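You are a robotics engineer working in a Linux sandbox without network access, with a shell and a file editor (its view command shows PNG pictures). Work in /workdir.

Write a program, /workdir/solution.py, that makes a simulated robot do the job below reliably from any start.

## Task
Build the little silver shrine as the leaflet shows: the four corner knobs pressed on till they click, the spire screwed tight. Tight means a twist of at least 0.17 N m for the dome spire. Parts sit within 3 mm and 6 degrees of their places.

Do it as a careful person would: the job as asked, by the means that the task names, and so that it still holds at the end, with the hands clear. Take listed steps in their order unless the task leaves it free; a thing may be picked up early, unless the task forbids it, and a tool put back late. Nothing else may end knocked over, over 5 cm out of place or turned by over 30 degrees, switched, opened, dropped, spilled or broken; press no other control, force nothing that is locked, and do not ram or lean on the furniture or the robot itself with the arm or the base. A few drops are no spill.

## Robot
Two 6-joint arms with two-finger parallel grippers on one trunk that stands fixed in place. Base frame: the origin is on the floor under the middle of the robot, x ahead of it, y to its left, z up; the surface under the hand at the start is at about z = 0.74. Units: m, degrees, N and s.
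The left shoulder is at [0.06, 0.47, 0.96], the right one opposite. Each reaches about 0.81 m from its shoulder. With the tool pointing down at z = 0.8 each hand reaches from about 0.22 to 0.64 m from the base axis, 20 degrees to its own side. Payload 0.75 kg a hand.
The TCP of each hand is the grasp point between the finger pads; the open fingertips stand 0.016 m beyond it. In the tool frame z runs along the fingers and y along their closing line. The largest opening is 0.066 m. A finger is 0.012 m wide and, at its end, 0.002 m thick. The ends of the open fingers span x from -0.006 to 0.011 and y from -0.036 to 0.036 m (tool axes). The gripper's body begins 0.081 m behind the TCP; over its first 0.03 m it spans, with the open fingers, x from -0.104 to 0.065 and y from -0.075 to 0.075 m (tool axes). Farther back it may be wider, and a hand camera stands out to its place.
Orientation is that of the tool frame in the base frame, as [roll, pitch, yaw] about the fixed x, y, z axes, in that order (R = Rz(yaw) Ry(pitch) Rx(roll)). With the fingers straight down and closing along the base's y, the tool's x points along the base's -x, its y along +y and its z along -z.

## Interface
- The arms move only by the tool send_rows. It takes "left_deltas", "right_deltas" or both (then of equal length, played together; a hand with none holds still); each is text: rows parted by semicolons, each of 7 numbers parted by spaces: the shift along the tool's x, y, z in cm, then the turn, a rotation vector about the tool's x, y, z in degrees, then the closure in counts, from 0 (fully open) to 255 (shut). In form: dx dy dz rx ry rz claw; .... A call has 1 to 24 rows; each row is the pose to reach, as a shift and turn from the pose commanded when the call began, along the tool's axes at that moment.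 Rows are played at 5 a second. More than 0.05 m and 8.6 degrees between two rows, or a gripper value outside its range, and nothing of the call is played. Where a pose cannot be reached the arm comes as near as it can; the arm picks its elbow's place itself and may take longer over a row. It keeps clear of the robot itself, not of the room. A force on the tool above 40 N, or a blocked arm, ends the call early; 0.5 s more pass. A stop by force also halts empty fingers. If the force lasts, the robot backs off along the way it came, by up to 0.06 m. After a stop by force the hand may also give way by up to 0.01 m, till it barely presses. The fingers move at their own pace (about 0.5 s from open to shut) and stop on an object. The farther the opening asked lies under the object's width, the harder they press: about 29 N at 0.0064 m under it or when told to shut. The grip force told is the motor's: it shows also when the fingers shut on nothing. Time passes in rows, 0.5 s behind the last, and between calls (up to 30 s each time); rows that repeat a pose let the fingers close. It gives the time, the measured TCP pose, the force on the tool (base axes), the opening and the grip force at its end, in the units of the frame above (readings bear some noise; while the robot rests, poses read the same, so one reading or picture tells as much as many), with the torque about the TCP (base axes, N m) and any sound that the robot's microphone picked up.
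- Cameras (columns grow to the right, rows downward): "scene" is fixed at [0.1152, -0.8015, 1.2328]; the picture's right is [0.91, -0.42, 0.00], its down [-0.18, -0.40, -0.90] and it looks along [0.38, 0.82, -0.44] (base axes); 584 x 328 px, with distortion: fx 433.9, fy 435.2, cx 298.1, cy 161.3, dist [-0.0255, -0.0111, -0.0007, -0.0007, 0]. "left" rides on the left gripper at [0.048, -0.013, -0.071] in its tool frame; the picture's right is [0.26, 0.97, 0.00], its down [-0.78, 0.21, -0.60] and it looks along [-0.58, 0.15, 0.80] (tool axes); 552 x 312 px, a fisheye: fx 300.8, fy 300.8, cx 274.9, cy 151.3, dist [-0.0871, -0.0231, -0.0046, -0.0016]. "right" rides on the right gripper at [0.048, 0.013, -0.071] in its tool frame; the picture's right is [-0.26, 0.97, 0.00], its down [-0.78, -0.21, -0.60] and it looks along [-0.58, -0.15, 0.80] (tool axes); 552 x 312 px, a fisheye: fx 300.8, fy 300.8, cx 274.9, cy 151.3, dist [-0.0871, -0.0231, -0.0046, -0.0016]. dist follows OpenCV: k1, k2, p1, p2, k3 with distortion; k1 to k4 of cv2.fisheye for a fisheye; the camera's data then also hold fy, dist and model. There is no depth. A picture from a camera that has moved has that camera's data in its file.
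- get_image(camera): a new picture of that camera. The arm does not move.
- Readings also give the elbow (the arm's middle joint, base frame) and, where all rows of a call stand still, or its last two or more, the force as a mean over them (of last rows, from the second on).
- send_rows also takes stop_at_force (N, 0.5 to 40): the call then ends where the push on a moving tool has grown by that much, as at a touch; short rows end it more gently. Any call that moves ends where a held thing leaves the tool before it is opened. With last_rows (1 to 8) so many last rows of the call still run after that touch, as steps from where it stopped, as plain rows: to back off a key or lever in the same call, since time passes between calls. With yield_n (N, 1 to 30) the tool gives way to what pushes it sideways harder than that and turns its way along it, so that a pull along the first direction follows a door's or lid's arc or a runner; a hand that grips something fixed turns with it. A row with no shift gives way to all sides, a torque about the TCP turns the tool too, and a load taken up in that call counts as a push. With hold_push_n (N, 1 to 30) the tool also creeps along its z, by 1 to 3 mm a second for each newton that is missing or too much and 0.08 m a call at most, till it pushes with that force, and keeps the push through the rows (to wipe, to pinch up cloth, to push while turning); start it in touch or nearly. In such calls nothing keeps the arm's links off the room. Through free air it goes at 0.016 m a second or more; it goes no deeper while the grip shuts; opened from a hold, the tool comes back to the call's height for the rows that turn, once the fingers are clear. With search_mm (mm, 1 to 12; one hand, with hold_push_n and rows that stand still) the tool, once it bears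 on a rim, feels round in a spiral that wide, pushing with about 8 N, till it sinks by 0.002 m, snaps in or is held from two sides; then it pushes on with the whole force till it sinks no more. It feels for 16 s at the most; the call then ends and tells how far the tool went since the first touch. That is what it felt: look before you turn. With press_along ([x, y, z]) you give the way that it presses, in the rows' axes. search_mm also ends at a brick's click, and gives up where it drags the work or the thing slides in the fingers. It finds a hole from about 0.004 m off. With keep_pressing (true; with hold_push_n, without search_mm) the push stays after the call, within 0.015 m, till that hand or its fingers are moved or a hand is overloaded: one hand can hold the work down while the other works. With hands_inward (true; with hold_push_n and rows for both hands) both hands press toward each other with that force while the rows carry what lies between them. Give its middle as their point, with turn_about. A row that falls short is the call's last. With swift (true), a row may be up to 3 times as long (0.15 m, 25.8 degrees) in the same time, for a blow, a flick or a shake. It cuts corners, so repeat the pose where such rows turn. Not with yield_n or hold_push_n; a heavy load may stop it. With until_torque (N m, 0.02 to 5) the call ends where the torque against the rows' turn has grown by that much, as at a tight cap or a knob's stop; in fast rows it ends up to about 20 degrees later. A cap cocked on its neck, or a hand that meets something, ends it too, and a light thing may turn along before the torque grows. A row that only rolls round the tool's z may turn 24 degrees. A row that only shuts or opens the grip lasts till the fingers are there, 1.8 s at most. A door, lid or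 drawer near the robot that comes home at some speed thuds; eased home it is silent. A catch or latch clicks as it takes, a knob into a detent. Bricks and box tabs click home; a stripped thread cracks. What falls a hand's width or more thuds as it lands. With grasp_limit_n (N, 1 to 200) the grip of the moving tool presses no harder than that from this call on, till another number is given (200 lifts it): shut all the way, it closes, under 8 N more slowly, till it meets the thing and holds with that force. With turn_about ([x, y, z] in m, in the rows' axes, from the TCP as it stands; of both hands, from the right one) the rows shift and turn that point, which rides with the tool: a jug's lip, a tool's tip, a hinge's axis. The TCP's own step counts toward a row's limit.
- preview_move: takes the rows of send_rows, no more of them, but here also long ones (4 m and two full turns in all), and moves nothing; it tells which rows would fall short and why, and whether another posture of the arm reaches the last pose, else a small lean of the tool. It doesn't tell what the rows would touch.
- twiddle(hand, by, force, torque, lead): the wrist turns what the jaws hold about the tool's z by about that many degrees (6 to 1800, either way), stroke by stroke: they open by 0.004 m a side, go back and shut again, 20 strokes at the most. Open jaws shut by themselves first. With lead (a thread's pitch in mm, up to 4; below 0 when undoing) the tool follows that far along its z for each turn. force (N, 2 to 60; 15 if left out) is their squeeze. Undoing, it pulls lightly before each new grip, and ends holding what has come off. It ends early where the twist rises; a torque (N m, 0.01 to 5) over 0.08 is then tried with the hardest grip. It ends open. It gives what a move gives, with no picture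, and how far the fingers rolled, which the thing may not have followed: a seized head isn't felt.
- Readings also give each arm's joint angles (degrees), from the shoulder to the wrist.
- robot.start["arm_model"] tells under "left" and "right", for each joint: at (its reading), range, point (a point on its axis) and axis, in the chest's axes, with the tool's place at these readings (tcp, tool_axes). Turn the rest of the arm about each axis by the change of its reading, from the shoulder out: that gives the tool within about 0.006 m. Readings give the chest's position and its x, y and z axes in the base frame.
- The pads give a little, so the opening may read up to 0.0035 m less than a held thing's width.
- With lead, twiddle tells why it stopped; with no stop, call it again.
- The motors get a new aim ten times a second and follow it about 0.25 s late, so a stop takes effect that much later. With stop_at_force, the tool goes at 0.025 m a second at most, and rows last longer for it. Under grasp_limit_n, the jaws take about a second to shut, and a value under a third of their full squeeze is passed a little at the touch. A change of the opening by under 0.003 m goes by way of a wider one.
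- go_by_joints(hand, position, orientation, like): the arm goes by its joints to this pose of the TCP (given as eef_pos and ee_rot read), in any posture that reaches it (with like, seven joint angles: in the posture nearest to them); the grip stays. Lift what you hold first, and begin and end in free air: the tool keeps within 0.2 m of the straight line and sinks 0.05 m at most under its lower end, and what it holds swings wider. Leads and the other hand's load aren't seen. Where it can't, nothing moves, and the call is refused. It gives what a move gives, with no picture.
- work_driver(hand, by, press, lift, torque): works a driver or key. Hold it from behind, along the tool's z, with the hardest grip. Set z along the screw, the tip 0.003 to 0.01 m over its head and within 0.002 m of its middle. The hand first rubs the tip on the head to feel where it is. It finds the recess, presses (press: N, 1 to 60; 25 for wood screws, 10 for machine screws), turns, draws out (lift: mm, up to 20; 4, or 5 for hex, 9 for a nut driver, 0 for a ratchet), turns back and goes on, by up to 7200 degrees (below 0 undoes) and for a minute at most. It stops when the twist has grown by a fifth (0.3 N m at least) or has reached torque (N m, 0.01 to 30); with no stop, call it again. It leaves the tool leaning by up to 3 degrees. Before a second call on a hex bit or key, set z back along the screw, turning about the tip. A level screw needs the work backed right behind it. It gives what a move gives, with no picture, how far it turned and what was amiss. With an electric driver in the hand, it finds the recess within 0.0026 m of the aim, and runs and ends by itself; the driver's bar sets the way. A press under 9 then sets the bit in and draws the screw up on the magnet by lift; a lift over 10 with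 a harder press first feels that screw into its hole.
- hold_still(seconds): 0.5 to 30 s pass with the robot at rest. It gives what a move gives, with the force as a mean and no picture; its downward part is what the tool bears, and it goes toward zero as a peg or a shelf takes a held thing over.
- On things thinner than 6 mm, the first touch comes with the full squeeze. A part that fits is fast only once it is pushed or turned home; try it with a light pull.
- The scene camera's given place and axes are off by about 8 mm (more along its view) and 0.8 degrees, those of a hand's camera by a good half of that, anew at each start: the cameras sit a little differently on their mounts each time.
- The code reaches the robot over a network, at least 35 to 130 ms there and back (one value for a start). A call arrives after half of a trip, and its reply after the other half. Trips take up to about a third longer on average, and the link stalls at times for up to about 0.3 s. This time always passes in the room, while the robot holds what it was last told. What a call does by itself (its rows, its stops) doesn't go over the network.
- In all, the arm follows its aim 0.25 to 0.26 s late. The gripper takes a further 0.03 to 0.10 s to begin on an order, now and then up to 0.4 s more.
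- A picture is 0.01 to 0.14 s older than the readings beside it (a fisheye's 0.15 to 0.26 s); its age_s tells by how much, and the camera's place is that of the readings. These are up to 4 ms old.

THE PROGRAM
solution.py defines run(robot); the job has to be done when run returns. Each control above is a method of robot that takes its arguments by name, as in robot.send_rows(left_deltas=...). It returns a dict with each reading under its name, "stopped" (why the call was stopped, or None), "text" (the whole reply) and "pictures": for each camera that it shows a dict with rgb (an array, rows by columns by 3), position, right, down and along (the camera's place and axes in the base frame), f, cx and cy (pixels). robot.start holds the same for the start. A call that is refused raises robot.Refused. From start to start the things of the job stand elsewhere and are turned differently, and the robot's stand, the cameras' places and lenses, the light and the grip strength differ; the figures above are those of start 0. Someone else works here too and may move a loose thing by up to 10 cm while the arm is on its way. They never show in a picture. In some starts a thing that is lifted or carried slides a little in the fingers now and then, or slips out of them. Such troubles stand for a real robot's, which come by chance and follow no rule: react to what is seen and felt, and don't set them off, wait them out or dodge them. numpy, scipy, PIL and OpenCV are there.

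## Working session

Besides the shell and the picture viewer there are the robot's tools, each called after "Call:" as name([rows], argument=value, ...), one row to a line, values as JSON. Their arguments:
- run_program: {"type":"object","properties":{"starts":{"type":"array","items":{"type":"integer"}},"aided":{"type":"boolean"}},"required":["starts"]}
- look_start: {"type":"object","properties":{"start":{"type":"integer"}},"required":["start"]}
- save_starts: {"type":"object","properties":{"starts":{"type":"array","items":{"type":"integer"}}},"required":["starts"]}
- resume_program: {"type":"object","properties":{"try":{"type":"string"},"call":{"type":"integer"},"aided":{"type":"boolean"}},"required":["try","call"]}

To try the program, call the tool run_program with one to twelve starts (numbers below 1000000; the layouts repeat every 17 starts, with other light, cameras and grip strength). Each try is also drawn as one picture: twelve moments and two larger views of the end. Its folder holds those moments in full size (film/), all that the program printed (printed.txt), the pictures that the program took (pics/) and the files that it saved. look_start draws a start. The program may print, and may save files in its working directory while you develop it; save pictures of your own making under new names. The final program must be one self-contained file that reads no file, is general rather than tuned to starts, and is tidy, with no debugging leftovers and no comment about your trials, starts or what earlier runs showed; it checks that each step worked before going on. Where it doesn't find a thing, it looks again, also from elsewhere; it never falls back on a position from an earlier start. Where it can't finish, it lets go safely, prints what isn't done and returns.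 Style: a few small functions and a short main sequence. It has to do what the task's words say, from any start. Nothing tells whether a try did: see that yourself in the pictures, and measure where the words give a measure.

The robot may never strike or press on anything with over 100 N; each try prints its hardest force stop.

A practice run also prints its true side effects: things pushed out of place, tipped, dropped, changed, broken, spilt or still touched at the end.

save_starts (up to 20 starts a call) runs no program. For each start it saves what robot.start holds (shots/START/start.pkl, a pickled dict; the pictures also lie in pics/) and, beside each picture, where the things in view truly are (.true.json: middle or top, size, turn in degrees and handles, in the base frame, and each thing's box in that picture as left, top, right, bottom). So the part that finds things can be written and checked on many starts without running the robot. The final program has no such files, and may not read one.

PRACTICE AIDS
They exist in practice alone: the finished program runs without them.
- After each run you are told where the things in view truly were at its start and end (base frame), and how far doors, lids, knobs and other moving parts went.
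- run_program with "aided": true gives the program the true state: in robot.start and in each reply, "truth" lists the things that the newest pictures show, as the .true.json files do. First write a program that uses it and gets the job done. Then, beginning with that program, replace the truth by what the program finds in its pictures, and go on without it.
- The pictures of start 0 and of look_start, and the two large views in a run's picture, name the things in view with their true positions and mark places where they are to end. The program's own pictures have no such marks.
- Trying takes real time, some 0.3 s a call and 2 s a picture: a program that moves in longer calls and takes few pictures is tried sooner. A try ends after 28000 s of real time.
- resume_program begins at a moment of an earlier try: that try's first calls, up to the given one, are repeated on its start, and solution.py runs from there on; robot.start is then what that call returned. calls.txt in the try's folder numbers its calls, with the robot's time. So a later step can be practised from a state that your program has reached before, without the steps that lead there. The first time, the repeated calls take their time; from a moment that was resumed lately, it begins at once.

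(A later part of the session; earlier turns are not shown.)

```bash
cd /workdir && cat src/d_arm.py src/k_handling.py
```

```text
# -------------------------------------------------------------------- arms

UPPER_ARM, ELBOW_OFFSET, FOREARM, HAND = 0.3059, 11.31 * DEG, 0.300, 0.1997
JOINT_RANGE = np.array([[-165, -100, 34, -165, 12, -168], [165, 68, 152, 165, 122, 168]]) * DEG
JOINT_STIFFNESS = np.array([200, 200, 200, 40, 40, 40])
SHOULDER, ROLL = np.eye(6)[[1, 5]]
USUAL_OFFSETS = 1.0 * DEG * SHOULDER
FULL_OPENING = 0.0661
STRETCHED = 0.56


class Arm:
    """One arm. Its poses are true ones: the readings put right by the joints' offsets.

    While it holds a part (load), hold is the part's pose in the tool's frame.
    """

    def __init__(self, robot, side):
        self.robot, self.side = robot, side
        self.sign = 1 if side == "right" else -1
        self.shoulder = np.add(robot.start["arm_model"][side]["point"][1], robot.start["chest position"])
        self.offsets = USUAL_OFFSETS
        self.base_error = np.zeros(3)
        self.mount = nominal_mount(self.sign)
        self.sight = unit(np.array([-0.42, -0.11 * self.sign, 0.9]))
        self.claw, self.sounds = 0, ""
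        self.aim = self.load = self.hold = self.grasp = None
        self.note(robot.start)

    def forward(self, q):
        elbow = UPPER_ARM * np.array([np.sin(q[1] + ELBOW_OFFSET), 0, np.cos(q[1] + ELBOW_OFFSET)])
        return (shift(self.shoulder) @ turn(q[0] * Z) @ shift(elbow) @ turn((q[1] + q[2]) * Y)
                @ shift(FOREARM * Z) @ turn(q[3] * Z) @ turn(q[4] * Y) @ turn(q[5] * Z) @ shift(HAND * Z))

    def backward(self, pose):
        x, y, z = (pose[:3, 3] - HAND * pose[:3, 2] - self.shoulder).tolist()
        cosine = (x * x + y * y + z * z - UPPER_ARM ** 2 - FOREARM ** 2) / (2 * UPPER_ARM * FOREARM)
        swing, bend = atan2(y, x), acos(max(-1, min(1, cosine)))
        upper = atan2(hypot(x, y), z) - atan2(FOREARM * sin(bend), UPPER_ARM + FOREARM * cos(bend))
        out, pitch = np.array([cos(swing), sin(swing), 0]), upper + bend
        rest = np.array([cos(pitch) * out - sin(pitch) * Z, [-out[1], out[0], 0], sin(pitch) * out + cos(pitch) * Z]) @ pose[:3, :3]
        return np.array([swing, upper - ELBOW_OFFSET, bend + ELBOW_OFFSET, atan2(rest[1, 2], rest[0, 2]),
                         acos(max(-1, min(1, rest[2, 2]))), atan2(rest[2, 1], -rest[2, 0])])

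    def true_pose(self, q):
        return shift(self.base_error) @ self.forward(q + self.offsets)

    def joints_for(self, pose):
        return self.backward(shift(-self.base_error) @ pose) - self.offsets

    @property
    def tool(self):
        return self.true_pose(self.q)

    def jacobian(self, q, point=0 * Z):
        """How a point of the tool moves with each joint."""
        places = np.array([apply(self.true_pose(q + 1e-4 * step), point) for step in np.eye(7, 6)])
        return (places[:6] - places[6]).T / 1e-4

    def room(self, pose):
        """How far the nearest joint is from its limit at this pose; below zero, it is out of reach."""
        q = self.joints_for(pose)
        return min((q - JOINT_RANGE[0]).min(), (JOINT_RANGE[1] - q).min())

    def within_reach(self, pose):
        """The pose drawn toward the shoulder, or from it, as far as the arm needs."""
        inward = unit((self.shoulder - pose[:3, 3]) * [1, 1, 0])
        steps = sorted(np.arange(-0.1, 0.2, 0.005), key=abs)
        return max((shift(inward * step) @ pose for step in steps), key=lambda drawn: min(self.room(drawn), 0))

    def distance(self, points):
        return length(points[..., :2] - self.shoulder[:2])

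    def bearing(self, point):
        """The compass direction from the shoulder to a point."""
        return np.arctan2(point[1] - self.shoulder[1], point[0] - self.shoulder[0])

    def viewing(self, point, orientation, distance):
        """The tool's pose from which the point shows at that distance, just above the fingertips."""
        return shift(point) @ orientation @ shift(-self.mount[:3, 3] - distance * self.sight)

    def bands(self, q):
        """How far each joint sags past its aim, and how far friction lets it rest on either side of that."""
        lever = -self.jacobian(q)[2]
        shoulder = 0.35 + 3.4 * lever[1] - 1.9 * lever[2]
        return (np.array([0, shoulder, 0.38, 2.3 * lever[3], 2.3 * lever[4], 0]) * DEG,
                np.array([0.1, 0.82 * shoulder, 0.38, 0.15, 0.2, 0.15]) * DEG)

    def note(self, reply):
        pose = shift(reply[self.side + "_eef_pos"])
        pose[:3, :3] = Rotation.from_euler("xyz", reply[self.side + "_ee_rot"], degrees=True).as_matrix()
        self.q = self.backward(pose)
        self.angles, self.opening = reply[self.side + "_joint angles"], reply[self.side + "_gripper_width"]
        self.sounds += f" {reply.get('heard') or ''}"
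        if self.load:
            self.load.pose = self.tool @ self.hold
        return reply

    def take_aim(self):
        """Gives the motors an absolute aim, as rows count from one that slowly drifts and that a stop leaves unknown."""
        aim = self.leaning(0) if self.aim is None else self.aim
        pose = self.forward(aim)
        angles = Rotation.from_matrix(pose[:3, :3]).as_euler("xyz", degrees=True)
        self.note(self.robot.go_by_joints(hand=self.side, position=pose[:3, 3].tolist(), orientation=angles.tolist(),
                                          like=list(self.angles)))
        self.aim = aim

    def send(self, aims, **options):
        """Plays motor aims as rows, and tells why the call was stopped, if it was."""
        if self.aim is None:
            self.take_aim()
        origin = inverse(self.forward(self.aim))
        steps = [origin @ self.forward(q) for q in aims]
        rows = [" ".join(f"{value:.4f}" for value in (*step[:3, 3] * 100, *turn_of(step) / DEG)) for step in steps]
        text = ";".join(f"{row} {self.claw}" for row in rows)
        reply = self.note(self.robot.send_rows(**{self.side + "_deltas": text}, **options))
        stopped = reply["stopped"] or ("out of reach" if "out of reach" in reply["text"] else None)
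        self.aim = None if stopped else aims[-1]
        return stopped

    def play(self, aims):
        for first in range(0, len(aims), 24):
            stopped = self.send(aims[first:first + 24])
            if stopped:
                raise Trouble(f"the {self.side} arm was stopped: {stopped}")

    def steer(self, path):
        """Motor aims for a path of joint angles, beyond them by what sag and friction hold back.

        A joint that is to rest is aimed at the middle of its friction, where it does not creep.
        """
        if self.aim is None:
            self.take_aim()
        aims, lag = [], self.q - self.aim
        for before, q in zip([self.q] + path, path):
            way, (sag, friction) = np.sign(q - before), self.bands(q)
            needed = sag - way * friction
            short = (way * (lag - needed) > 0) | (abs(q - self.q) > 1.5 * DEG)
            lag = np.where(abs(q - before) < 0.02 * DEG, sag, np.where(short, needed, lag))
            aims.append(q - lag)
        return aims

    def follow(self, path, settle=True):
        """Moves through joint angles; the shoulder is weak when the arm is stretched, and rises slowly then."""
        aims = self.steer(path)
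        rows = [self.aim]
        for aim in aims:
            start, end = self.forward(rows[-1]), self.forward(aim)
            step, stretched = step_to(start, end), self.distance(start[:3, 3]) > STRETCHED
            pieces = max(length(step[:3]) / 0.046, length(step[3:]) / (8 * DEG), stretched * (rows[-1] - aim)[1] / (1.2 * DEG))
            rows += list(np.linspace(rows[-1], aim, int(pieces) + 2)[1:])
        self.play(rows[1:] + rows[-1:] + [rows[-1], path[-1] - self.bands(path[-1])[0]] * settle)

    def through(self, poses):
        """Joint angles, a row apart, that lead from pose to pose."""
        path = [self.q]
        for q in map(self.joints_for, poses):
            tools = [self.forward(angles) for angles in np.linspace(path[-1], q, 9)]
            steps = np.array([step_to(a, b) for a, b in zip(tools, tools[1:])])
            count = 8 * max(length(steps[:, :3]).max() / 0.04, length(steps[:, 3:]).max() / (7.5 * DEG))
            path += list(np.linspace(path[-1], q, int(count + 0.99) + 1)[1:])
        return path[1:] or [q]

    def slide(self, *goals, pace=0.008):
        """Goes from pose to pose on straight lines, by pace a row."""
        path = []
        for start, goal in zip((self.tool,) + goals, goals):
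            step = step_to(start, goal)
            count = int(max(length(step[:3]) / pace, length(step[3:]) / (6 * DEG))) + 1
            path += [self.joints_for(nudge(start, step * k / count)) for k in range(1, count + 1)]
        self.follow(path)

    def line_up(self, point, place):
        """Trims the swing and the elbow till the shoulder alone can lower a point of the tool onto a place."""
        for _ in range(5):
            change = np.linalg.solve(self.jacobian(self.q, point)[:, :3], place - apply(self.tool, point))
            change = np.clip(change, -0.8 * DEG, 0.8 * DEG) * (abs(change) > np.array([0.05, np.inf, 0.11]) * DEG)
            if not change.any():
                return
            self.follow([self.q + np.r_[change, 0, 0, 0]], settle=False)

    def descend(self, path, point, give):
        """Lowers a point of the tool through joint angles, one by one, till it stays behind by more than give."""
        for q, aim in zip(path, self.steer(path)):
            self.play([aim, aim])
            if apply(self.tool, point)[2] > apply(self.true_pose(q), point)[2] + give:
                return

    def dip(self, point, height):
        """Lowers a point of the tool to a height by the shoulder alone, so that a touch moves no other joint."""
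        drop = apply(self.tool, point)[2] - height
        if drop > 0.5 * MM:
            angles = np.linspace(0, drop / -self.jacobian(self.q, point)[2, 1], int(drop / (3.5 * MM)) + 2)[1:]
            self.descend([self.q + angle * SHOULDER for angle in angles], point, 3.5 * MM)

    def feel_down(self, drop):
        """Lowers the tool straight, in short steps, till something holds it back."""
        steps = np.linspace(0, drop, int(drop / (3.5 * MM)) + 2)[1:]
        self.descend([self.joints_for(raised(self.tool, -step)) for step in steps], 0 * Z, 2.3 * MM)

    def heave(self, point, rise):
        """Raises a point of the tool by the elbow and the wrist, while the shoulder only holds."""
        def miss(change):
            tool = self.true_pose(self.q + np.insert(change, 1, 0))
            return np.r_[(apply(tool, point) - apply(goal, point)) / (0.1 * MM), turn_of(tool @ inverse(goal)) / DEG]

        goal = raised(self.tool, rise)
        change = np.insert(least_squares(miss, np.zeros(5)).x, 1, -0.2 * DEG)
        self.follow(list(np.linspace(self.q, self.q + change, 7)[1:]))

    def leaning(self, force, point=0 * Z, q=None):
        """The aim at which a point of the tool presses down with about this force, and no joint is driven aside."""
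        q = self.q if q is None else q
        sag, friction = self.bands(q)
        return q - sag - force * self.jacobian(q, point)[2] / JOINT_STIFFNESS + (force > 0) * friction * SHOULDER

    def lean(self, force, point=0 * Z, q=None):
        aim = self.leaning(force, point, q)
        self.play(list(np.linspace(aim if self.aim is None else self.aim, aim, 4)[1:]) + [aim])

    def preset(self, opening):
        """Sets the opening that the fingers take during the next move."""
        self.claw = int(np.clip(round(255 * (1 - opening / FULL_OPENING)), 0, 255))

    def set_opening(self, opening):
        if self.aim is None:
            self.take_aim()
        self.preset(opening)
        self.play([self.aim] * 3)

    def look(self):
        return Picture(self.robot.get_image(camera=self.side)["pictures"][self.side], self)


# ---------------------------------------------------------------- handling

CLEAR = {"gold": 0.6, "silver": 0.35}


def see_loose(bench, part, picture):
    """Puts a loose part's pose right by a close picture, trying the like ways in which it may rest, and then all."""
    def fit_from(guess):
        upright, lying = guess[2, 2] > 0.998, guess[2, 2] < 0.5
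        turns = (1, 1, 3) if upright else (3, 3, 12) if lying else (8, 8, 3)
        fit = Fit(picture, kind.shape, guess, slack(6, 6, 2, *turns), 20, screens=bench.screens(part), shaded=True)
        return (fit.score + 0.05 * upright) * min(1, fit.seen / 0.4), fit.pose

    kind = part.kind
    others = [] if kind.holder else list(rests(bench, kind, part.middle))
    alike = [pose for pose in others
             if pose[:3, 2] @ part.pose[:3, 2] > 0.7 and (kind.round or abs(pose[:3, 0] @ part.pose[:3, 0]) > 0.995)]
    for guesses in ([part.pose] + alike, [part.pose] + others):
        score, pose = max(map(fit_from, guesses), key=lambda entry: entry[0])
        if score > max(CLEAR[kind.shape.colour], 0.45):
            part.pose = pose
            return
    raise Trouble(f"the {kind.name} is not where it was")


def by_beads(picture, roof, screens):
    """The roof's pose near a guess at which the gold beads round its edge lie on the picture's yellow spots."""
    logs = np.log(picture.rgb + np.float32(6))
    fine, coarse = (cv2.GaussianBlur(logs[..., 0] - logs[..., 2], (0, 0), blur) for blur in (1, 3))
    spots, view = (fine - coarse).clip(-0.1, 0.1) * picture.free, inverse(picture.pose)
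    beads = BEADS[~hidden(screens, picture.pose[:3, 3], apply(roof, BEADS))]
    if not len(beads):
        return roof
    steps = np.stack(np.meshgrid(*[np.arange(-7, 7.1, 0.5)] * 2, 0), -1).reshape(-1, 1, 3)
    poses = [nudge(roof, np.r_[rise * MM * Z, yaw * DEG * Z]) for yaw in np.linspace(-1.5, 1.5, 5) for rise in (-2, 0, 2)]
    scores = np.array([sample(spots, picture.project(apply(view, apply(pose, beads) + steps * MM))).sum(1)
                       for pose in poses]) - 0.01 * length(steps[:, 0]) ** 2
    pose, step = np.unravel_index(scores.argmax(), scores.shape)
    return shift(steps[step, 0] * MM) @ poses[pose]


def see_base(bench, base, picture, again=False):
    """Puts the pose of the shrine or of a holder right by a picture, if it is in view."""
    guess, spreads, reach = ((base.pose, slack(1, 1, 1, 0.4, 0.4, 0.6), 0) if again else
                             (righted(base.pose), slack(4, 4, 2, 0.7, 0.7, 2), 12))
    screens = bench.screens(base)
    fit = Fit(picture, base.kind.shape, guess, spreads, reach, screens=screens)
    if base.kind is ROOF and fit.score < 0.85:
        beaded = Fit(picture, ROOF.shape, by_beads(picture, righted(base.pose), screens), slack(1, 1, 2, 0.7, 0.7, 0.7),
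                     spreads=(2, 1.3, 1.1), screens=screens)
        fit = beaded if beaded.score > fit.score - 0.1 else fit
    if fit.seen > 0.08 and fit.score > 0.3:
        bench.update(base, fit.pose)
    elif fit.seen > 0.2:
        raise Trouble(f"the {base.kind.name} is not where it was")


def see_held(arm, picture):
    """Finds how the part sits in the fingers, where it may have slid or swung; gives the share of its edges found."""
    def fit_from(guess, *spreads, **options):
        covariance = slack(*spreads, about=pads, pose=guess)
        return Fit(picture, kind.shape, guess, covariance, camera=arm.mount, shaded=True, **options)

    def shifted_fits():
        if kind.flat:
            return [fit_from(arm.hold @ shift(aside * MM * X), 1.5, 0.7, 1.5, 0.7, 0.7, 1) for aside in range(-10, 11, 2)]
        down = -arm.tool[2, :3] * [1, 0, 1]
        return [fit_from(shift(pads + slip * MM * down) @ turn(swing * DEG * Y) @ shift(-pads) @ arm.hold,
                         3, 1, 3, 1.5, 6, 2, reach=10, spreads=(6, 4, 3, 2, 1.3, 1.1))
                for slip, swing in [(slip, 0) for slip in range(-4, 13, 4)] + [(0, side * swing) for side in (-1, 1) for swing in (10, 25, 45)]]

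    kind, pads = arm.load.kind, arm.grasp.pads
    best = fit_from(arm.hold, 1.5, 0.7, 1.5, 0.7, 2, 1)
    if best.score < (0.7 if kind.flat else 0.6):
        shifted = max(shifted_fits(), key=lambda fit: fit.score)
        best = shifted if shifted.score > best.score + 0.15 else best
    if best.score > 0.42:
        arm.hold = best.pose
    arm.load.pose = arm.tool @ arm.hold
    return best.score


def straddle(arm, part, grasp):
    """Brings the open fingers down on both sides of a part."""
    goal = part.pose @ grasp.entry
    place = apply(goal, grasp.pads)
    arm.slide(backed(goal, 0.02), raised(goal, 0.008))
    arm.line_up(grasp.pads, place)
    arm.dip(grasp.pads, place[2] + 4 * MM)
    arm.play([arm.aim] * 3)
    arm.dip(grasp.pads, place[2] - 2 * MM * part.lying)
    arm.lean(0)


def shut(arm, grasp):
    arm.set_opening(0)
    if not grasp.fits(arm.opening):
        raise Trouble(f"the fingers missed the {grasp.kind.name}")


def take_hold(arm, part, grasp):
    straddle(arm, part, grasp)
    shut(arm, grasp)
    miss = apply(inverse(arm.tool) @ part.pose, grasp.point) - grasp.pads
    arm.load, arm.grasp, arm.hold = part, grasp, shift(miss * [1, 0, 1]) @ inverse(grasp.tool)


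def lift(arm):
    """Raises the held part clear of its holder or of the ground."""
    part, height = arm.load, arm.load.at[2] + 0.018
    for _ in range(4):
        arm.lean(0)
        if arm.joints_for(arm.tool)[2] < 55 * DEG:
            arm.heave(arm.hold[:3, 3], 0.016)
        else:
            arm.slide(raised(arm.tool, 0.024), pace=0.006)
        if not arm.grasp.fits(arm.opening):
            raise Trouble(f"the {part.kind.name} slipped out")
        if part.at[2] > height:
            return
    arm.load = None
    raise Trouble(f"the {part.kind.name} is stuck")


def pick(bench, move):
    """Lifts a part, unless it turns out to lie otherwise than the move was planned for."""
    arm, part, believed = move.arm, move.part, move.part.pose
    arm.preset(move.grasp.wide)
    travel(bench, arm, backed(part.pose @ move.grasp.entry, HOVER))
    see_loose(bench, part, arm.look())
    change = step_to(believed, part.pose)
    if length(change[:3]) > 8 * MM or length(change[3:]) > 8 * DEG:
        return False
    take_hold(arm, part, move.grasp)
    lift(arm)
    if see_held(arm, arm.look()) < 0.5 and part.kind.flat:
        stand(bench, arm)
    return True


def best_spin(bench, arm, part, grasp, goal):
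    """The part's handiest spin at the goal, as it sits in the fingers or else as it was meant to."""
    for tool in (inverse(arm.hold), grasp.tool) if arm.load else (grasp.tool,):
        costs = put_costs(bench, arm, Grasp(part.kind, tool, grasp.pads), goal, bench.others(part))
        costs = costs if part.kind.round else costs[::12]
        if costs.min() < np.inf:
            return SPINS[costs.argmin() * 24 // len(costs)]
    raise Trouble(f"there is no room to set the {part.kind.name} down")


def stand(bench, arm):
    """Rests the held plate's tab on the board and eases the grip for a moment, which sets it upright in the fingers."""
    part, grasp, points = arm.load, arm.grasp, bench.others(arm.load)
    goal = min(map(Goal, free_spots(bench, part, SPINS[:12:2])), default=None,
               key=lambda goal: put_costs(bench, arm, grasp, goal, points).min())
    if goal is None:
        raise Trouble("there is no free spot on the board")
    tool = goal.pose @ best_spin(bench, arm, part, grasp, goal) @ inverse(arm.hold)
    travel(bench, arm, raised(tool, 0.035))
    arm.slide(raised(tool, 0.016))
    arm.dip(arm.hold[:3, 3], TRAY_TOP - 8 * MM)
    arm.lean(0)
    level = part.pose @ turn(np.arctan2(*part.pose[2, [0, 2]]) * Y)
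    arm.set_opening(part.kind.width + 4 * MM)
    arm.dip(grasp.pads, TRAY_TOP + part.kind.grip_height)
    arm.lean(0)
    arm.set_opening(0)
    foot = apply(inverse(arm.tool), level[:3, 3] * [1, 1, 0] + TRAY_TOP * Z) * [1, 0, 1]
    arm.hold = shift(foot) @ turn(turn_of(inverse(arm.tool) @ level @ inverse(arm.hold)) * Y) @ shift(-arm.hold[:3, 3]) @ arm.hold
    lift(arm)
    see_held(arm, arm.look())


def release(bench, arm):
    """Opens the fingers as far as there is room, and draws them back."""
    part, grasp = arm.load, arm.grasp
    arm.load = None
    arm.lean(0 if part.kind is KNOB else 1.5, grasp.pads)
    roomy = bench.gaps(arm.tool, grasp.wide, bench.others(part))[0].min() > 2 * MM
    arm.set_opening(grasp.wide if roomy else grasp.ajar)
    arm.slide(backed(arm.tool, 0.025), arm.within_reach(backed(arm.tool, HOVER)))


def put_down(bench, arm, pose):
    """Stands the held part on the board."""
    part = arm.load
    travel(bench, arm, raised(pose @ inverse(arm.hold), 0.03))
    see_held(arm, arm.look())
    goal = pose @ inverse(arm.hold)
    arm.slide(raised(goal, 0.005))
    arm.dip(arm.grasp.pads, apply(goal, arm.grasp.pads)[2] - MM)
    arm.lean(3, arm.grasp.pads)
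    pose = shift((part.at - pose[:3, 3]) * [1, 1, 0]) @ pose
    release(bench, arm)
    part.pose = pose


def sink(arm, seat, feelers):
    """Lowers the held part to its seat, touching down a little aside where it does not go in; tells whether it got there.

    A part that touches down too early has slid in the fingers.
    """
    def gap():
        return arm.load.at[2] - seat[2, 3]

    kind = arm.load.kind
    for aside in feelers:
        entry, foot = shift(aside + kind.depth * Z) @ seat, arm.hold[:3, 3]
        if gap() < kind.depth + 4 * MM:
            arm.slide(raised(entry, 6 * MM) @ inverse(arm.hold), pace=0.004)
        arm.line_up(foot, entry[:3, 3])
        arm.dip(foot, entry[2, 3] - 4 * MM)
        before = np.inf
        while 2 * MM < gap() < before - 5 * MM:
            before = gap()
            arm.feel_down(before - MM)
        if gap() < min(kind.depth / 2, (3.5 if kind is ROOF else 5) * MM):
            arm.lean(5, foot)
            return length(arm.load.at - seat[:3, 3]) < 7 * MM
        if gap() > kind.depth + 2 * MM:
            arm.load.pose = raised(arm.load.pose, kind.depth - gap())
            arm.hold = inverse(arm.tool) @ arm.load.pose
    return False


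def click(arm, snaps):
    """Presses the held knob, harder and harder, till more than so many snaps have been heard; tells whether they were."""
    for force in (8, 12):
        if arm.sounds.count("snap") == snaps:
            arm.lean(force, arm.hold[:3, 3])
    return arm.sounds.count("snap") > snaps


def set_in(bench, arm, base, place):
    """Fits the held part to its place on the shrine or on a holder."""
    def above(height):
        return raised(base.pose @ place, kind.depth + height) @ inverse(arm.hold)

    kind, snaps = arm.load.kind, arm.sounds.count("snap")
    for radius in (1.8, 2.4, 3.2):
        travel(bench, arm, above(0.025))
        for height in (0.009, None):
            picture = arm.look()
            if not kind.flat:
                see_held(arm, picture)
            see_base(bench, base, picture, again=not height)
            if height:
                arm.slide(above(height))
        feelers = np.vstack([0 * Z, ring(radius * MM, 0, corners=6)[[0, 3, 1, 4, 2, 5]]])
        if sink(arm, base.pose @ place, feelers) and (kind is not KNOB or click(arm, snaps)):
            return
        arm.slide(raised(arm.tool, above(0.006)[2, 3] - arm.tool[2, 3]), arm.within_reach(above(0.025)), pace=0.005)
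        if kind.flat:
            stand(bench, arm)
    raise Trouble(f"the {kind.name} would not go in")


def see_built(bench, part, picture):
    """The pose at which a picture shows a part of the shrine, if it does."""
    see_base(bench, bench.top, picture)
    fit = Fit(picture, part.kind.shape, part.pose, slack(2, 2, 1.5, 1.5, 1.5, 2), 10, screens=bench.screens(part), shaded=True)
    return fit.pose if fit.score > CLEAR[part.kind.shape.colour] and fit.seen > 0.2 else None


def check_seated(bench, arm, part):
    """Makes sure that a part stands in its place on the shrine, from other sides too if need be."""
    if all(see_built(bench, part, picture) is None for picture in chain([arm.look()], circle(bench, arm, part.middle))):
        bench.parts.remove(part)
        raise Trouble(f"the {part.kind.name} is not in its place")


def carry_out(bench, move):
    """Takes a part to its goal: a place on the shrine, a holder or a spot on the board."""
    arm, part, goal = move.arm, move.part, move.goal
    base = goal.base
    place = goal.pose if base is None else inverse(base.pose) @ goal.pose
    if part.kind is ROOF and base:
        spin = best_spin(bench, arm, part, move.grasp, goal)
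        travel(bench, arm, raised(goal.pose @ spin @ move.grasp.tool, ROOF.depth + 0.01))
        see_base(bench, base, arm.look())
    if not pick(bench, move):
        return
    place = place @ best_spin(bench, arm, part, move.grasp, goal)
    if base is None:
        return put_down(bench, arm, place)
    set_in(bench, arm, base, place)
    release(bench, arm)
    part.pose = base.pose @ place
    if base.place is not None:
        part.place = base.place @ place
        check_seated(bench, arm, part)


def draw_near(bench):
    """Drags the plinth by its centre pin to where the hand can reach the top of the shrine."""
    plinth, place = bench.plinth, CENTRE_PIN.places[0]
    move = plan_drag(bench, Part(CENTRE_PIN, plinth.pose @ place))
    if move is not NO_MOVE:
        arm, grasp = move.arm, move.grasp
        arm.preset(grasp.wide)
        travel(bench, arm, backed(move.part.pose @ grasp.entry, HOVER))
        see_base(bench, plinth, arm.look())
        move.part.pose = plinth.pose @ place
        take_hold(arm, move.part, grasp)
        arm.slide(shift((move.goal.pose[:3, 3] - move.part.at) * [1, 1, 0]) @ arm.tool, pace=0.006)
        bench.update(plinth, shift((move.part.at - apply(plinth.pose, place[:3, 3])) * [1, 1, 0]) @ plinth.pose)
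        release(bench, arm)
        plinth.pose = sight_plinth([*circle(bench, arm, plinth.middle)], [plinth.pose])[0]


def press_again(bench, knob):
    """Takes hold of a knob on its pin and presses it."""
    arm = bench.builder
    move = plan_move(bench, arm, knob, [Goal(knob.pose)], bench.others(knob), KNOB.lean)
    if move is NO_MOVE:
        raise Trouble("a corner knob cannot be reached")
    arm.preset(move.grasp.wide)
    travel(bench, arm, backed(knob.pose @ move.grasp.tool, 0.025))
    seen, snaps = see_built(bench, knob, arm.look()), arm.sounds.count("snap")
    take_hold(arm, Part(KNOB, knob.pose if seen is None else seen, knob.place), move.grasp)
    click(arm, snaps)
    release(bench, arm)


def click_knobs(bench):
    """Presses the knobs once more, in turn, while any has popped off again."""
    knobs = bench.built(KNOB)
    for knob in knobs * 2:
        if bench.clicked() < len(knobs):
            press_again(bench, knob)
    if bench.clicked() < len(knobs):
        raise Trouble("a corner knob would not click")


def roll(arm, angle, pace, **options):
    """Turns the last joint alone to an angle, by pace a row; tells why it was stopped, if it was."""
    if arm.aim is None:
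        arm.take_aim()
    turns = np.linspace(0, angle - arm.aim[5], int(abs(angle - arm.aim[5]) / pace) + 2)[1:]
    return arm.send([arm.aim + by * ROLL for by in turns], **options)


def centre_on_spire(bench, arm, spire):
    """A grasp whose turning axis is the spire's, found from two opposite views; the hand ends above it."""
    pads = 10 * MM * Z
    tool = shift(SPIRE.grip_height * Z) @ turn(np.pi * Y) @ shift(-pads)
    q = arm.joints_for(righted(spire.pose) @ tool)
    arm.preset(Grasp(SPIRE, tool, pads).wide)
    travel(bench, arm, backed(arm.true_pose(q + (STROKE - q[5]) * ROLL), 0.02))
    places = []
    for angle in (STROKE, -STROKE):
        roll(arm, angle, 20 * DEG)
        arm.play([arm.aim])
        fit = Fit(arm.look(), SPIRE.shape, righted(spire.pose), slack(3, 3, 2, 0.5, 0.5, 1), 15, shaded=True)
        if fit.score < 0.5:
            raise Trouble("the spire is not on its stud")
        places.append(fit.pose[:3, 3])
    spire.pose = shift((np.mean(places, 0) - spire.at) * [1, 1, 0]) @ righted(spire.pose)
    q = arm.joints_for(spire.pose @ tool)
    return Grasp(SPIRE, inverse(spire.pose) @ arm.true_pose(q + (-STROKE - q[5]) * ROLL), pads)


def screw_tight(bench):
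    """Runs the spire down in strokes of the last joint till it stops, then tightens it slowly.

    Off the spire's axis the hand would sway the shrine; too low, it would rub on the dome and feel a false twist.
    """
    def miss():
        return apply(arm.tool, grasp.pads) - apply(spire.pose, grasp.point)

    arm, spire = bench.builder, bench.built(SPIRE)[0]
    grasp, seated = centre_on_spire(bench, arm, spire), False
    for _ in range(16):
        for _ in range(3):
            arm.take_aim()
            if length(miss()[:2]) < 1.2 * MM and -3 * MM < miss()[2] < 1.5 * MM:
                break
            straddle(arm, spire, grasp)
        centred = arm.q
        shut(arm, grasp)
        arm.lean(9 if seated else 2, q=centred)
        if seated:
            bench.tight = bool(roll(arm, arm.q[5] + 66 * DEG, 3 * DEG, until_torque=TIGHT)) and miss()[2] > -5 * MM
        else:
            seated = bool(roll(arm, STROKE, 8 * DEG, until_torque=0.08))
        arm.lean(0, q=np.where(SHOULDER + ROLL, arm.q, centred))
        arm.set_opening(grasp.wide)
        if bench.tight:
            break
        roll(arm, -STROKE, 20 * DEG)
    arm.set_opening(FULL_OPENING)
    arm.slide(backed(arm.tool, 0.02), arm.within_reach(backed(arm.tool, 0.06)))
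    if not bench.tight:
        raise Trouble("the spire would not get tight")
```

```bash
cd /workdir && cat src/l_main.py src/h_planning.py
```

```text
# --------------------------------------------------------------------- job

def build(bench):
    """Goes through the leaflet's steps that are still open."""
    if not bench.built(SEAT) and bench.builder.distance(bench.plinth.at) > FARTHEST_PLINTH:
        draw_near(bench)
    for kind in LEAFLET:
        for _ in range(6 * len(kind.places)):
            if bench.open_places(kind):
                carry_out(bench, next_move(bench, kind))
        if bench.open_places(kind):
            raise Trouble(f"the {kind.name} was not fitted")
        click_knobs(bench)
    if not bench.tight:
        screw_tight(bench)
    click_knobs(bench)


def let_go(bench, arm):
    """Frees a hand after a trouble: what it still holds is set down, and it backs away."""
    part = arm.load
    if part and part.place is None and arm.grasp.fits(arm.opening):
        arm.slide(arm.within_reach(raised(arm.tool, 0.025)))
        for goal in resting_places(bench, part):
            with suppress(Trouble):
                spin = best_spin(bench, arm, part, arm.grasp, goal)
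                if goal.base is None:
                    return put_down(bench, arm, goal.pose @ spin)
                set_in(bench, arm, goal.base, spin)
                return release(bench, arm)
    arm.load = None
    arm.set_opening(arm.opening + 0.012)
    arm.slide(arm.within_reach(backed(arm.tool, HOVER)))


def run(robot):
    bench = Bench(robot)
    for _ in range(8):
        try:
            take_stock(bench)
            build(bench)
            break
        except (Trouble, robot.Refused) as trouble:
            print("Trouble:", trouble)
            for arm in list(bench.unparked):
                with suppress(Trouble, robot.Refused):
                    let_go(bench, arm)
    for arm in bench.arms:
        with suppress(Trouble, robot.Refused):
            park(bench, arm)
    missing = [kind.name for kind in LEAFLET if len(bench.built(kind)) < len(kind.places)]
    missing += ["clicking the knobs"] * (bench.clicked() < 4) + ["tightening the spire"] * (not bench.tight)
    print("Not done: " + ", ".join(missing) if missing else "The shrine is built.")


# ---------------------------------------------------------------- planning

SPINS = [turn(k * 15 * DEG * Z) for k in range(24)]
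LEANS = [0] + [sign * lean * DEG for lean in (8, 16, 24, 31, 37, 43, 48, 54, 62, 76, 90) for sign in (1, -1)]
SKEWS = [0] + [sign * skew * DEG for skew in (3, 6, 10, 14, 18, 22, 26) for sign in (1, -1)]
PAD_X = 2.5 * MM
HOVER = 0.045
END_ON = 0.8
STROKE = 88 * DEG
TIGHT = 0.2
RELAY_COST = 12
FARTHEST_PLINTH = 0.525

Move = namedtuple("Move", "cost arm part grasp goal")
Goal = namedtuple("Goal", "pose cost base", defaults=(0, None))
NO_MOVE = Move(np.inf, None, None, None, None)


class Grasp:
    """A way to hold a part: the tool's pose in the part's frame, and the point between the pads in the tool's.

    For more reach the fingers may come at a plate askew (entry); it lies flat between them once it is lifted.
    """

    def __init__(self, kind, tool, pads, skew=0.0, cost=0.0):
        self.kind, self.tool, self.pads, self.skew, self.cost = kind, tool, pads, skew, cost
        self.point = apply(tool, pads)
        self.entry = tool @ shift(pads) @ turn(skew * X) @ shift(-pads)
        self.wide, self.ajar = (min(kind.width + extra, FULL_OPENING) for extra in (16 * MM, 8 * MM))

    def spun(self, spin):
        return Grasp(self.kind, spin @ self.tool, self.pads, self.skew)

    def fits(self, opening):
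        """Whether shut fingers at this opening have the part between them."""
        return max(1.2 * MM, self.kind.width - 5 * MM) < opening < self.kind.width + 2 * MM + 0.025 * abs(self.skew)


def grasps(kind, most_lean):
    """The grasps of a kind, the plainest first, apart from their spin about the part's axis."""
    for skew in SKEWS if kind.flat else [0]:
        for lean in (lean for lean in LEANS if abs(lean) <= min(most_lean, 54 * DEG if kind.flat else np.pi)):
            point = (kind.grip_height * Z + 12 * MM * np.sin(lean) * kind.flat * X
                     - 4 * MM * np.sin(lean) ** 2 * bool(kind.lying) * Z)
            for depth in (13.5,) if kind is KNOB and abs(lean) <= kind.lean else (10, 13.5):
                pads = np.array([PAD_X, 0, depth * MM])
                yield Grasp(kind, shift(point) @ turn((np.pi + lean) * Y) @ shift(-pads), pads, skew,
                            (lean / (16 * DEG)) ** 2 + 2 * abs(skew) / DEG + 2 * (depth > 10))


def pose_cost(bench, arm, tool, opening, points, rise, level=0.0, strain=1):
    """How awkward it is to come down to this pose from so high, with that strain on a stretched arm; may be infinite."""
    if tool[2, 2] > -0.55:
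        return np.inf
    room = min(arm.room(tool), arm.room(raised(tool, rise)), arm.room(backed(tool, 0.025)))
    if room < 0:
        return np.inf
    gaps, height = bench.gaps(tool, opening, points, level)
    if min(gaps.min() - 2 * MM, height - 0.5 * MM) < -bench.leeway:
        return np.inf
    crowding = 3 * np.log1p((np.clip(1 - gaps / (12 * MM), 0, 1) ** 2).sum())
    q = arm.joints_for(tool)
    return (crowding + max(0, 3 - height / MM) + max(0, 2 - room / (5 * DEG)) ** 2 + (q[5] / 3) ** 2
            + strain * (max(0, 60 * DEG - q[2]) / (8 * DEG)) ** 2 + (np.arccos(min(1, -tool[2, 2])) / (25 * DEG)) ** 2)


def put_costs(bench, arm, grasp, goal, points):
    """The cost of setting the part down at the goal, for each spin of the grasp; a base should be in view."""
    kind, costs = grasp.kind, np.full(24, np.inf)
    level = apply(goal.pose, kind.shape.cloud)[:, 2].min()
    toward = (goal.base.at - goal.pose[:3, 3]) * [1, 1, 0] / 0.06 if goal.base else 0 * Z
    for spin in range(0, 24, 12 if kind.flat else 1):
        tool = goal.pose @ SPINS[spin] @ grasp.tool
        rise = kind.depth + 0.014 if goal.base else 0.025
        costs[spin] = pose_cost(bench, arm, tool, grasp.ajar, points, rise, level) + 2 * (length(toward) + toward @ tool[:3, 0])
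    return costs


def plan_move(bench, arm, part, goals, points, most_lean=np.pi):
    """The cheapest way for the arm to take the part to one of the goals; a lying part must not be seen end on."""
    best = NO_MOVE
    for grasp in grasps(part.kind, most_lean):
        if grasp.cost + min(goal.cost for goal in goals) >= best.cost:
            continue
        pick = np.full(24, np.inf)
        for spin in range(0, 24, 12 if part.kind.flat else 1):
            tool = part.pose @ SPINS[spin] @ grasp.entry
            if not (part.lying and abs(part.pose[:3, 2] @ tool[:3, :3] @ arm.sight) > END_ON):
                pick[spin] = grasp.cost + pose_cost(bench, arm, tool, grasp.wide, points, 0.025,
                                                    strain=8 if part.kind is ROOF else 1)
        for goal in goals:
            if goal.cost + pick.min() < best.cost:
                put = put_costs(bench, arm, grasp, goal, points)
                total = goal.cost + pick + (put.min() if part.kind.round else np.minimum(put, np.roll(put, 12)))
                if total.min() < best.cost:
                    best = Move(total.min(), arm, part, grasp.spun(SPINS[total.argmin()]), goal)
    return best


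def surroundings(bench, part):
    """The obstacles that there will be when this part's turn comes."""
    earlier = LEAFLET[:LEAFLET.index(part.kind)]
    shrine = [Part(kind, bench.plinth.pose @ place) for kind in earlier for place in kind.places]
    return bench.obstacles(shrine + [other for other in bench.parts if other is not part and other.kind not in earlier])


def plan_fitting(bench, part, points):
    """The cheapest way to take the part straight to a place on the shrine."""
    places = bench.open_places(part.kind)[:1 if part.kind.round else None]
    goals = [Goal(bench.plinth.pose @ place, 0, bench.top) for place in places]
    return plan_move(bench, bench.builder, part, goals, points, part.kind.lean)


def effort(bench, part, points):
    """A measure of what it would take to get the part from where it is onto the shrine."""
    far = 2000 * max(0, bench.builder.distance(part.at) - 0.45)
    if not part.lying:
        return min(plan_fitting(bench, part, points).cost, 100 + far)
    upright = Goal(bench.dropped(part.kind, shift(part.at)))
    return 1000 + min(5 * plan_move(bench, bench.builder, part, [upright], points).cost, 400 + far)


def free_spots(bench, part, orientations):
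    """Some poses on the board with room for the part, which suit the building arm alone or both arms."""
    kind, points = part.kind, bench.others(part)
    tree = cKDTree(points[points[:, 2] > TRAY_TOP + MM, :2])
    margin = min(kind.high[0], 0.03) + 0.015
    xs, ys = (np.arange(low + margin, high - margin, 0.01) for low, high in bench.board.T)
    spots = np.array([[x, y, TRAY_TOP] for x in xs for y in ys])
    free = np.array([tree.query(spots[:, None, :2] + apply(turned, kind.shape.cloud[::3])[:, :2])[0].min(1)
                     for turned in orientations])
    free[:, tree.query(spots[:, :2])[0] < kind.high[1]] = 0
    near_shrine = np.maximum(0, 0.15 + kind.high[0] - length((spots - bench.plinth.at)[:, :2]))
    costs = (np.where(free > 6 * MM, np.maximum(0, 0.05 - free) / 0.015, np.inf) + near_shrine / 0.02
             + np.maximum(0, 0.31 - spots[:, 0]) / 0.02 + (np.maximum(0, bench.builder.distance(spots) - 0.53) / 0.03) ** 2)
    helper = bench.other_arm(bench.builder)
    for reach in (np.inf, 0.66, 0.57):
        left = costs + (np.maximum(0, helper.distance(spots) - reach) / 0.015) ** 2
        for _ in range(3):
            turned, spot = np.unravel_index(left.argmin(), left.shape)
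            if left.min() < np.inf:
                yield bench.dropped(kind, shift(spots[spot]) @ orientations[turned])
            left[turned, length(spots - spots[spot]) < 0.04] = np.inf


def resting_places(bench, part):
    """Where a part might be set down for a new grip: in an empty holder, or on the board."""
    kind = part.kind
    if kind.holder:
        return [Goal(holder.pose, 0, holder) for holder in bench.holders if holder.kind is kind.holder
                and all(length(other.at - holder.at) > 0.012 for other in bench.loose(kind))]
    poses = list(free_spots(bench, part, SPINS[:1] if kind.round else SPINS[:12:2]))
    if part.lying:
        poses += [bench.dropped(kind, pose @ spin @ turn(kind.lying * Y)) for pose in poses[::4] for spin in SPINS[::3]]
    return [Goal(pose) for pose in poses]


def plan_relay(bench, part):
    """A move that leaves the part handier than it is now, if one is worth while."""
    later, now = surroundings(bench, part), bench.others(part)
    limit = effort(bench, part, later) - RELAY_COST
    if limit < 3:
        return None
    goals = [goal._replace(cost=effort(bench, Part(part.kind, goal.pose), later)) for goal in resting_places(bench, part)]
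    goals = sorted((goal for goal in goals if goal.cost < limit), key=lambda goal: goal.cost)
    best = min((plan_move(bench, arm, part, goals, now) for arm in bench.arms if goals),
               key=lambda move: move.cost, default=NO_MOVE)
    return best if best.cost < limit else None


def clearing_move(bench, kind):
    """Before the shrine grows higher, a move that takes off a part which it would hem in."""
    if kind not in (PILLAR, ROOF) or bench.built(kind):
        return None
    near = [part for part in bench.loose()
            if part.kind is not kind and length((part.at - bench.plinth.at)[:2]) < 0.14 + part.kind.high[0]]
    return next(filter(None, (plan_relay(bench, part) for part in near)), None)


def fitting_move(bench, kind):
    """A move that fits a part of this kind, or that makes one handier."""
    fittings = [plan_fitting(bench, part, bench.others(part)) for part in bench.loose(kind)]
    fittings = sorted((move for move in fittings if move.cost < np.inf), key=lambda move: move.cost)
    if fittings:
        fitting = fittings[-1 if kind.flat else 0]
        return plan_relay(bench, fitting.part) or fitting
    return next(filter(None, (plan_relay(bench, part) for part in bench.loose(kind))), None)


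def next_move(bench, kind):
    """What to do next toward fitting a part of this kind; if need be, the hand may pass closer to other things."""
    for leeway in (0, 1.5 * MM, 3 * MM):
        bench.leeway = leeway
        move = clearing_move(bench, kind) or fitting_move(bench, kind)
        if move:
            return move
    raise Trouble(f"no {kind.name} was found within reach")


def plan_drag(bench, pin):
    """A move by its centre pin that draws the plinth toward the building arm, clear of everything else."""
    arm, plinth = bench.builder, bench.plinth
    points = bench.others(plinth)
    tree, cloud, goals = cKDTree(points[:, :2]), plinth.cloud()[:, :2], []
    for angle in arm.bearing(plinth.at) + np.arange(-60, 61, 15) * DEG:
        for distance in np.arange(0.01, 0.11, 0.01):
            step = -distance * np.array([np.cos(angle), np.sin(angle), 0])
            free = tree.query(cloud + step[:2])[0].min()
            if free < min(6 * MM, tree.query(cloud)[0].min()):
                break
            far = max(0, arm.distance(plinth.at + step) - FARTHEST_PLINTH + 0.04)
            goals.append(Goal(shift(step) @ pin.pose, far / (4 * MM) + distance / 0.02 + max(0, 0.04 - free) / (4 * MM)))
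    goals = sorted(goals, key=lambda goal: goal.cost)[:4]
    return plan_move(bench, arm, pin, goals, bench.others(None), CENTRE_PIN.lean) if goals else NO_MOVE


def plan_way(bench, arm, goal):
    """Joint angles that lead to a pose, over everything on the bench."""
    points, load = bench.others(arm.load), arm.load

    def clearance(tool):
        gaps, height = bench.gaps(tool, arm.opening, points)
        if load:
            local = apply(inverse(tool @ arm.hold), points)
            gaps = np.r_[gaps, np.maximum(load.kind.low - local, local - load.kind.high).max(1).min()]
        return min(gaps.min(), height)

    def leg(end, height, share):
        rise = max(0, height - end[2, 3])
        return [arm.within_reach(righted(raised(end, rise * part), 1 - part * (1 - share)))
                for part in np.linspace(0, 1, int(rise / 0.04) + 2)[1:]]

    ends = arm.tool, goal
    margins = [min(0.7 * clearance(end), clearance(end) - 3 * MM) for end in ends]
    hang = max(0.02, apply(arm.hold, load.kind.shape.cloud)[:, 2].max()) if load else 0.02
    lowest = 0.835 + hang if length(goal[:2, 3] - arm.tool[:2, 3]) > 0.04 else 0
    for allowance, share in ((0, 1), (0, 0.5), (0, 0), (5 * MM, 1), (5 * MM, 0)):
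        for height in (lowest, *np.arange(max(lowest, 0.85) + 0.03, 1.13, 0.03)):
            stops = leg(ends[0], height, share) + leg(goal, height, share)[::-1]
            way = arm.through(stops + [goal])
            tools = (arm.true_pose(q) for a, b in zip([arm.q] + way, way) for q in ((a + b) / 2, b))
            if min(map(arm.room, stops)) > -2 * DEG and all(
                    clearance(tool) + allowance > min(0.02, *(margin + 0.2 * length(tool[:2, 3] - end[:2, 3])
                                                              for margin, end in zip(margins, ends))) for tool in tools):
                return way
    raise Trouble(f"the {arm.side} arm has no clear way")
```

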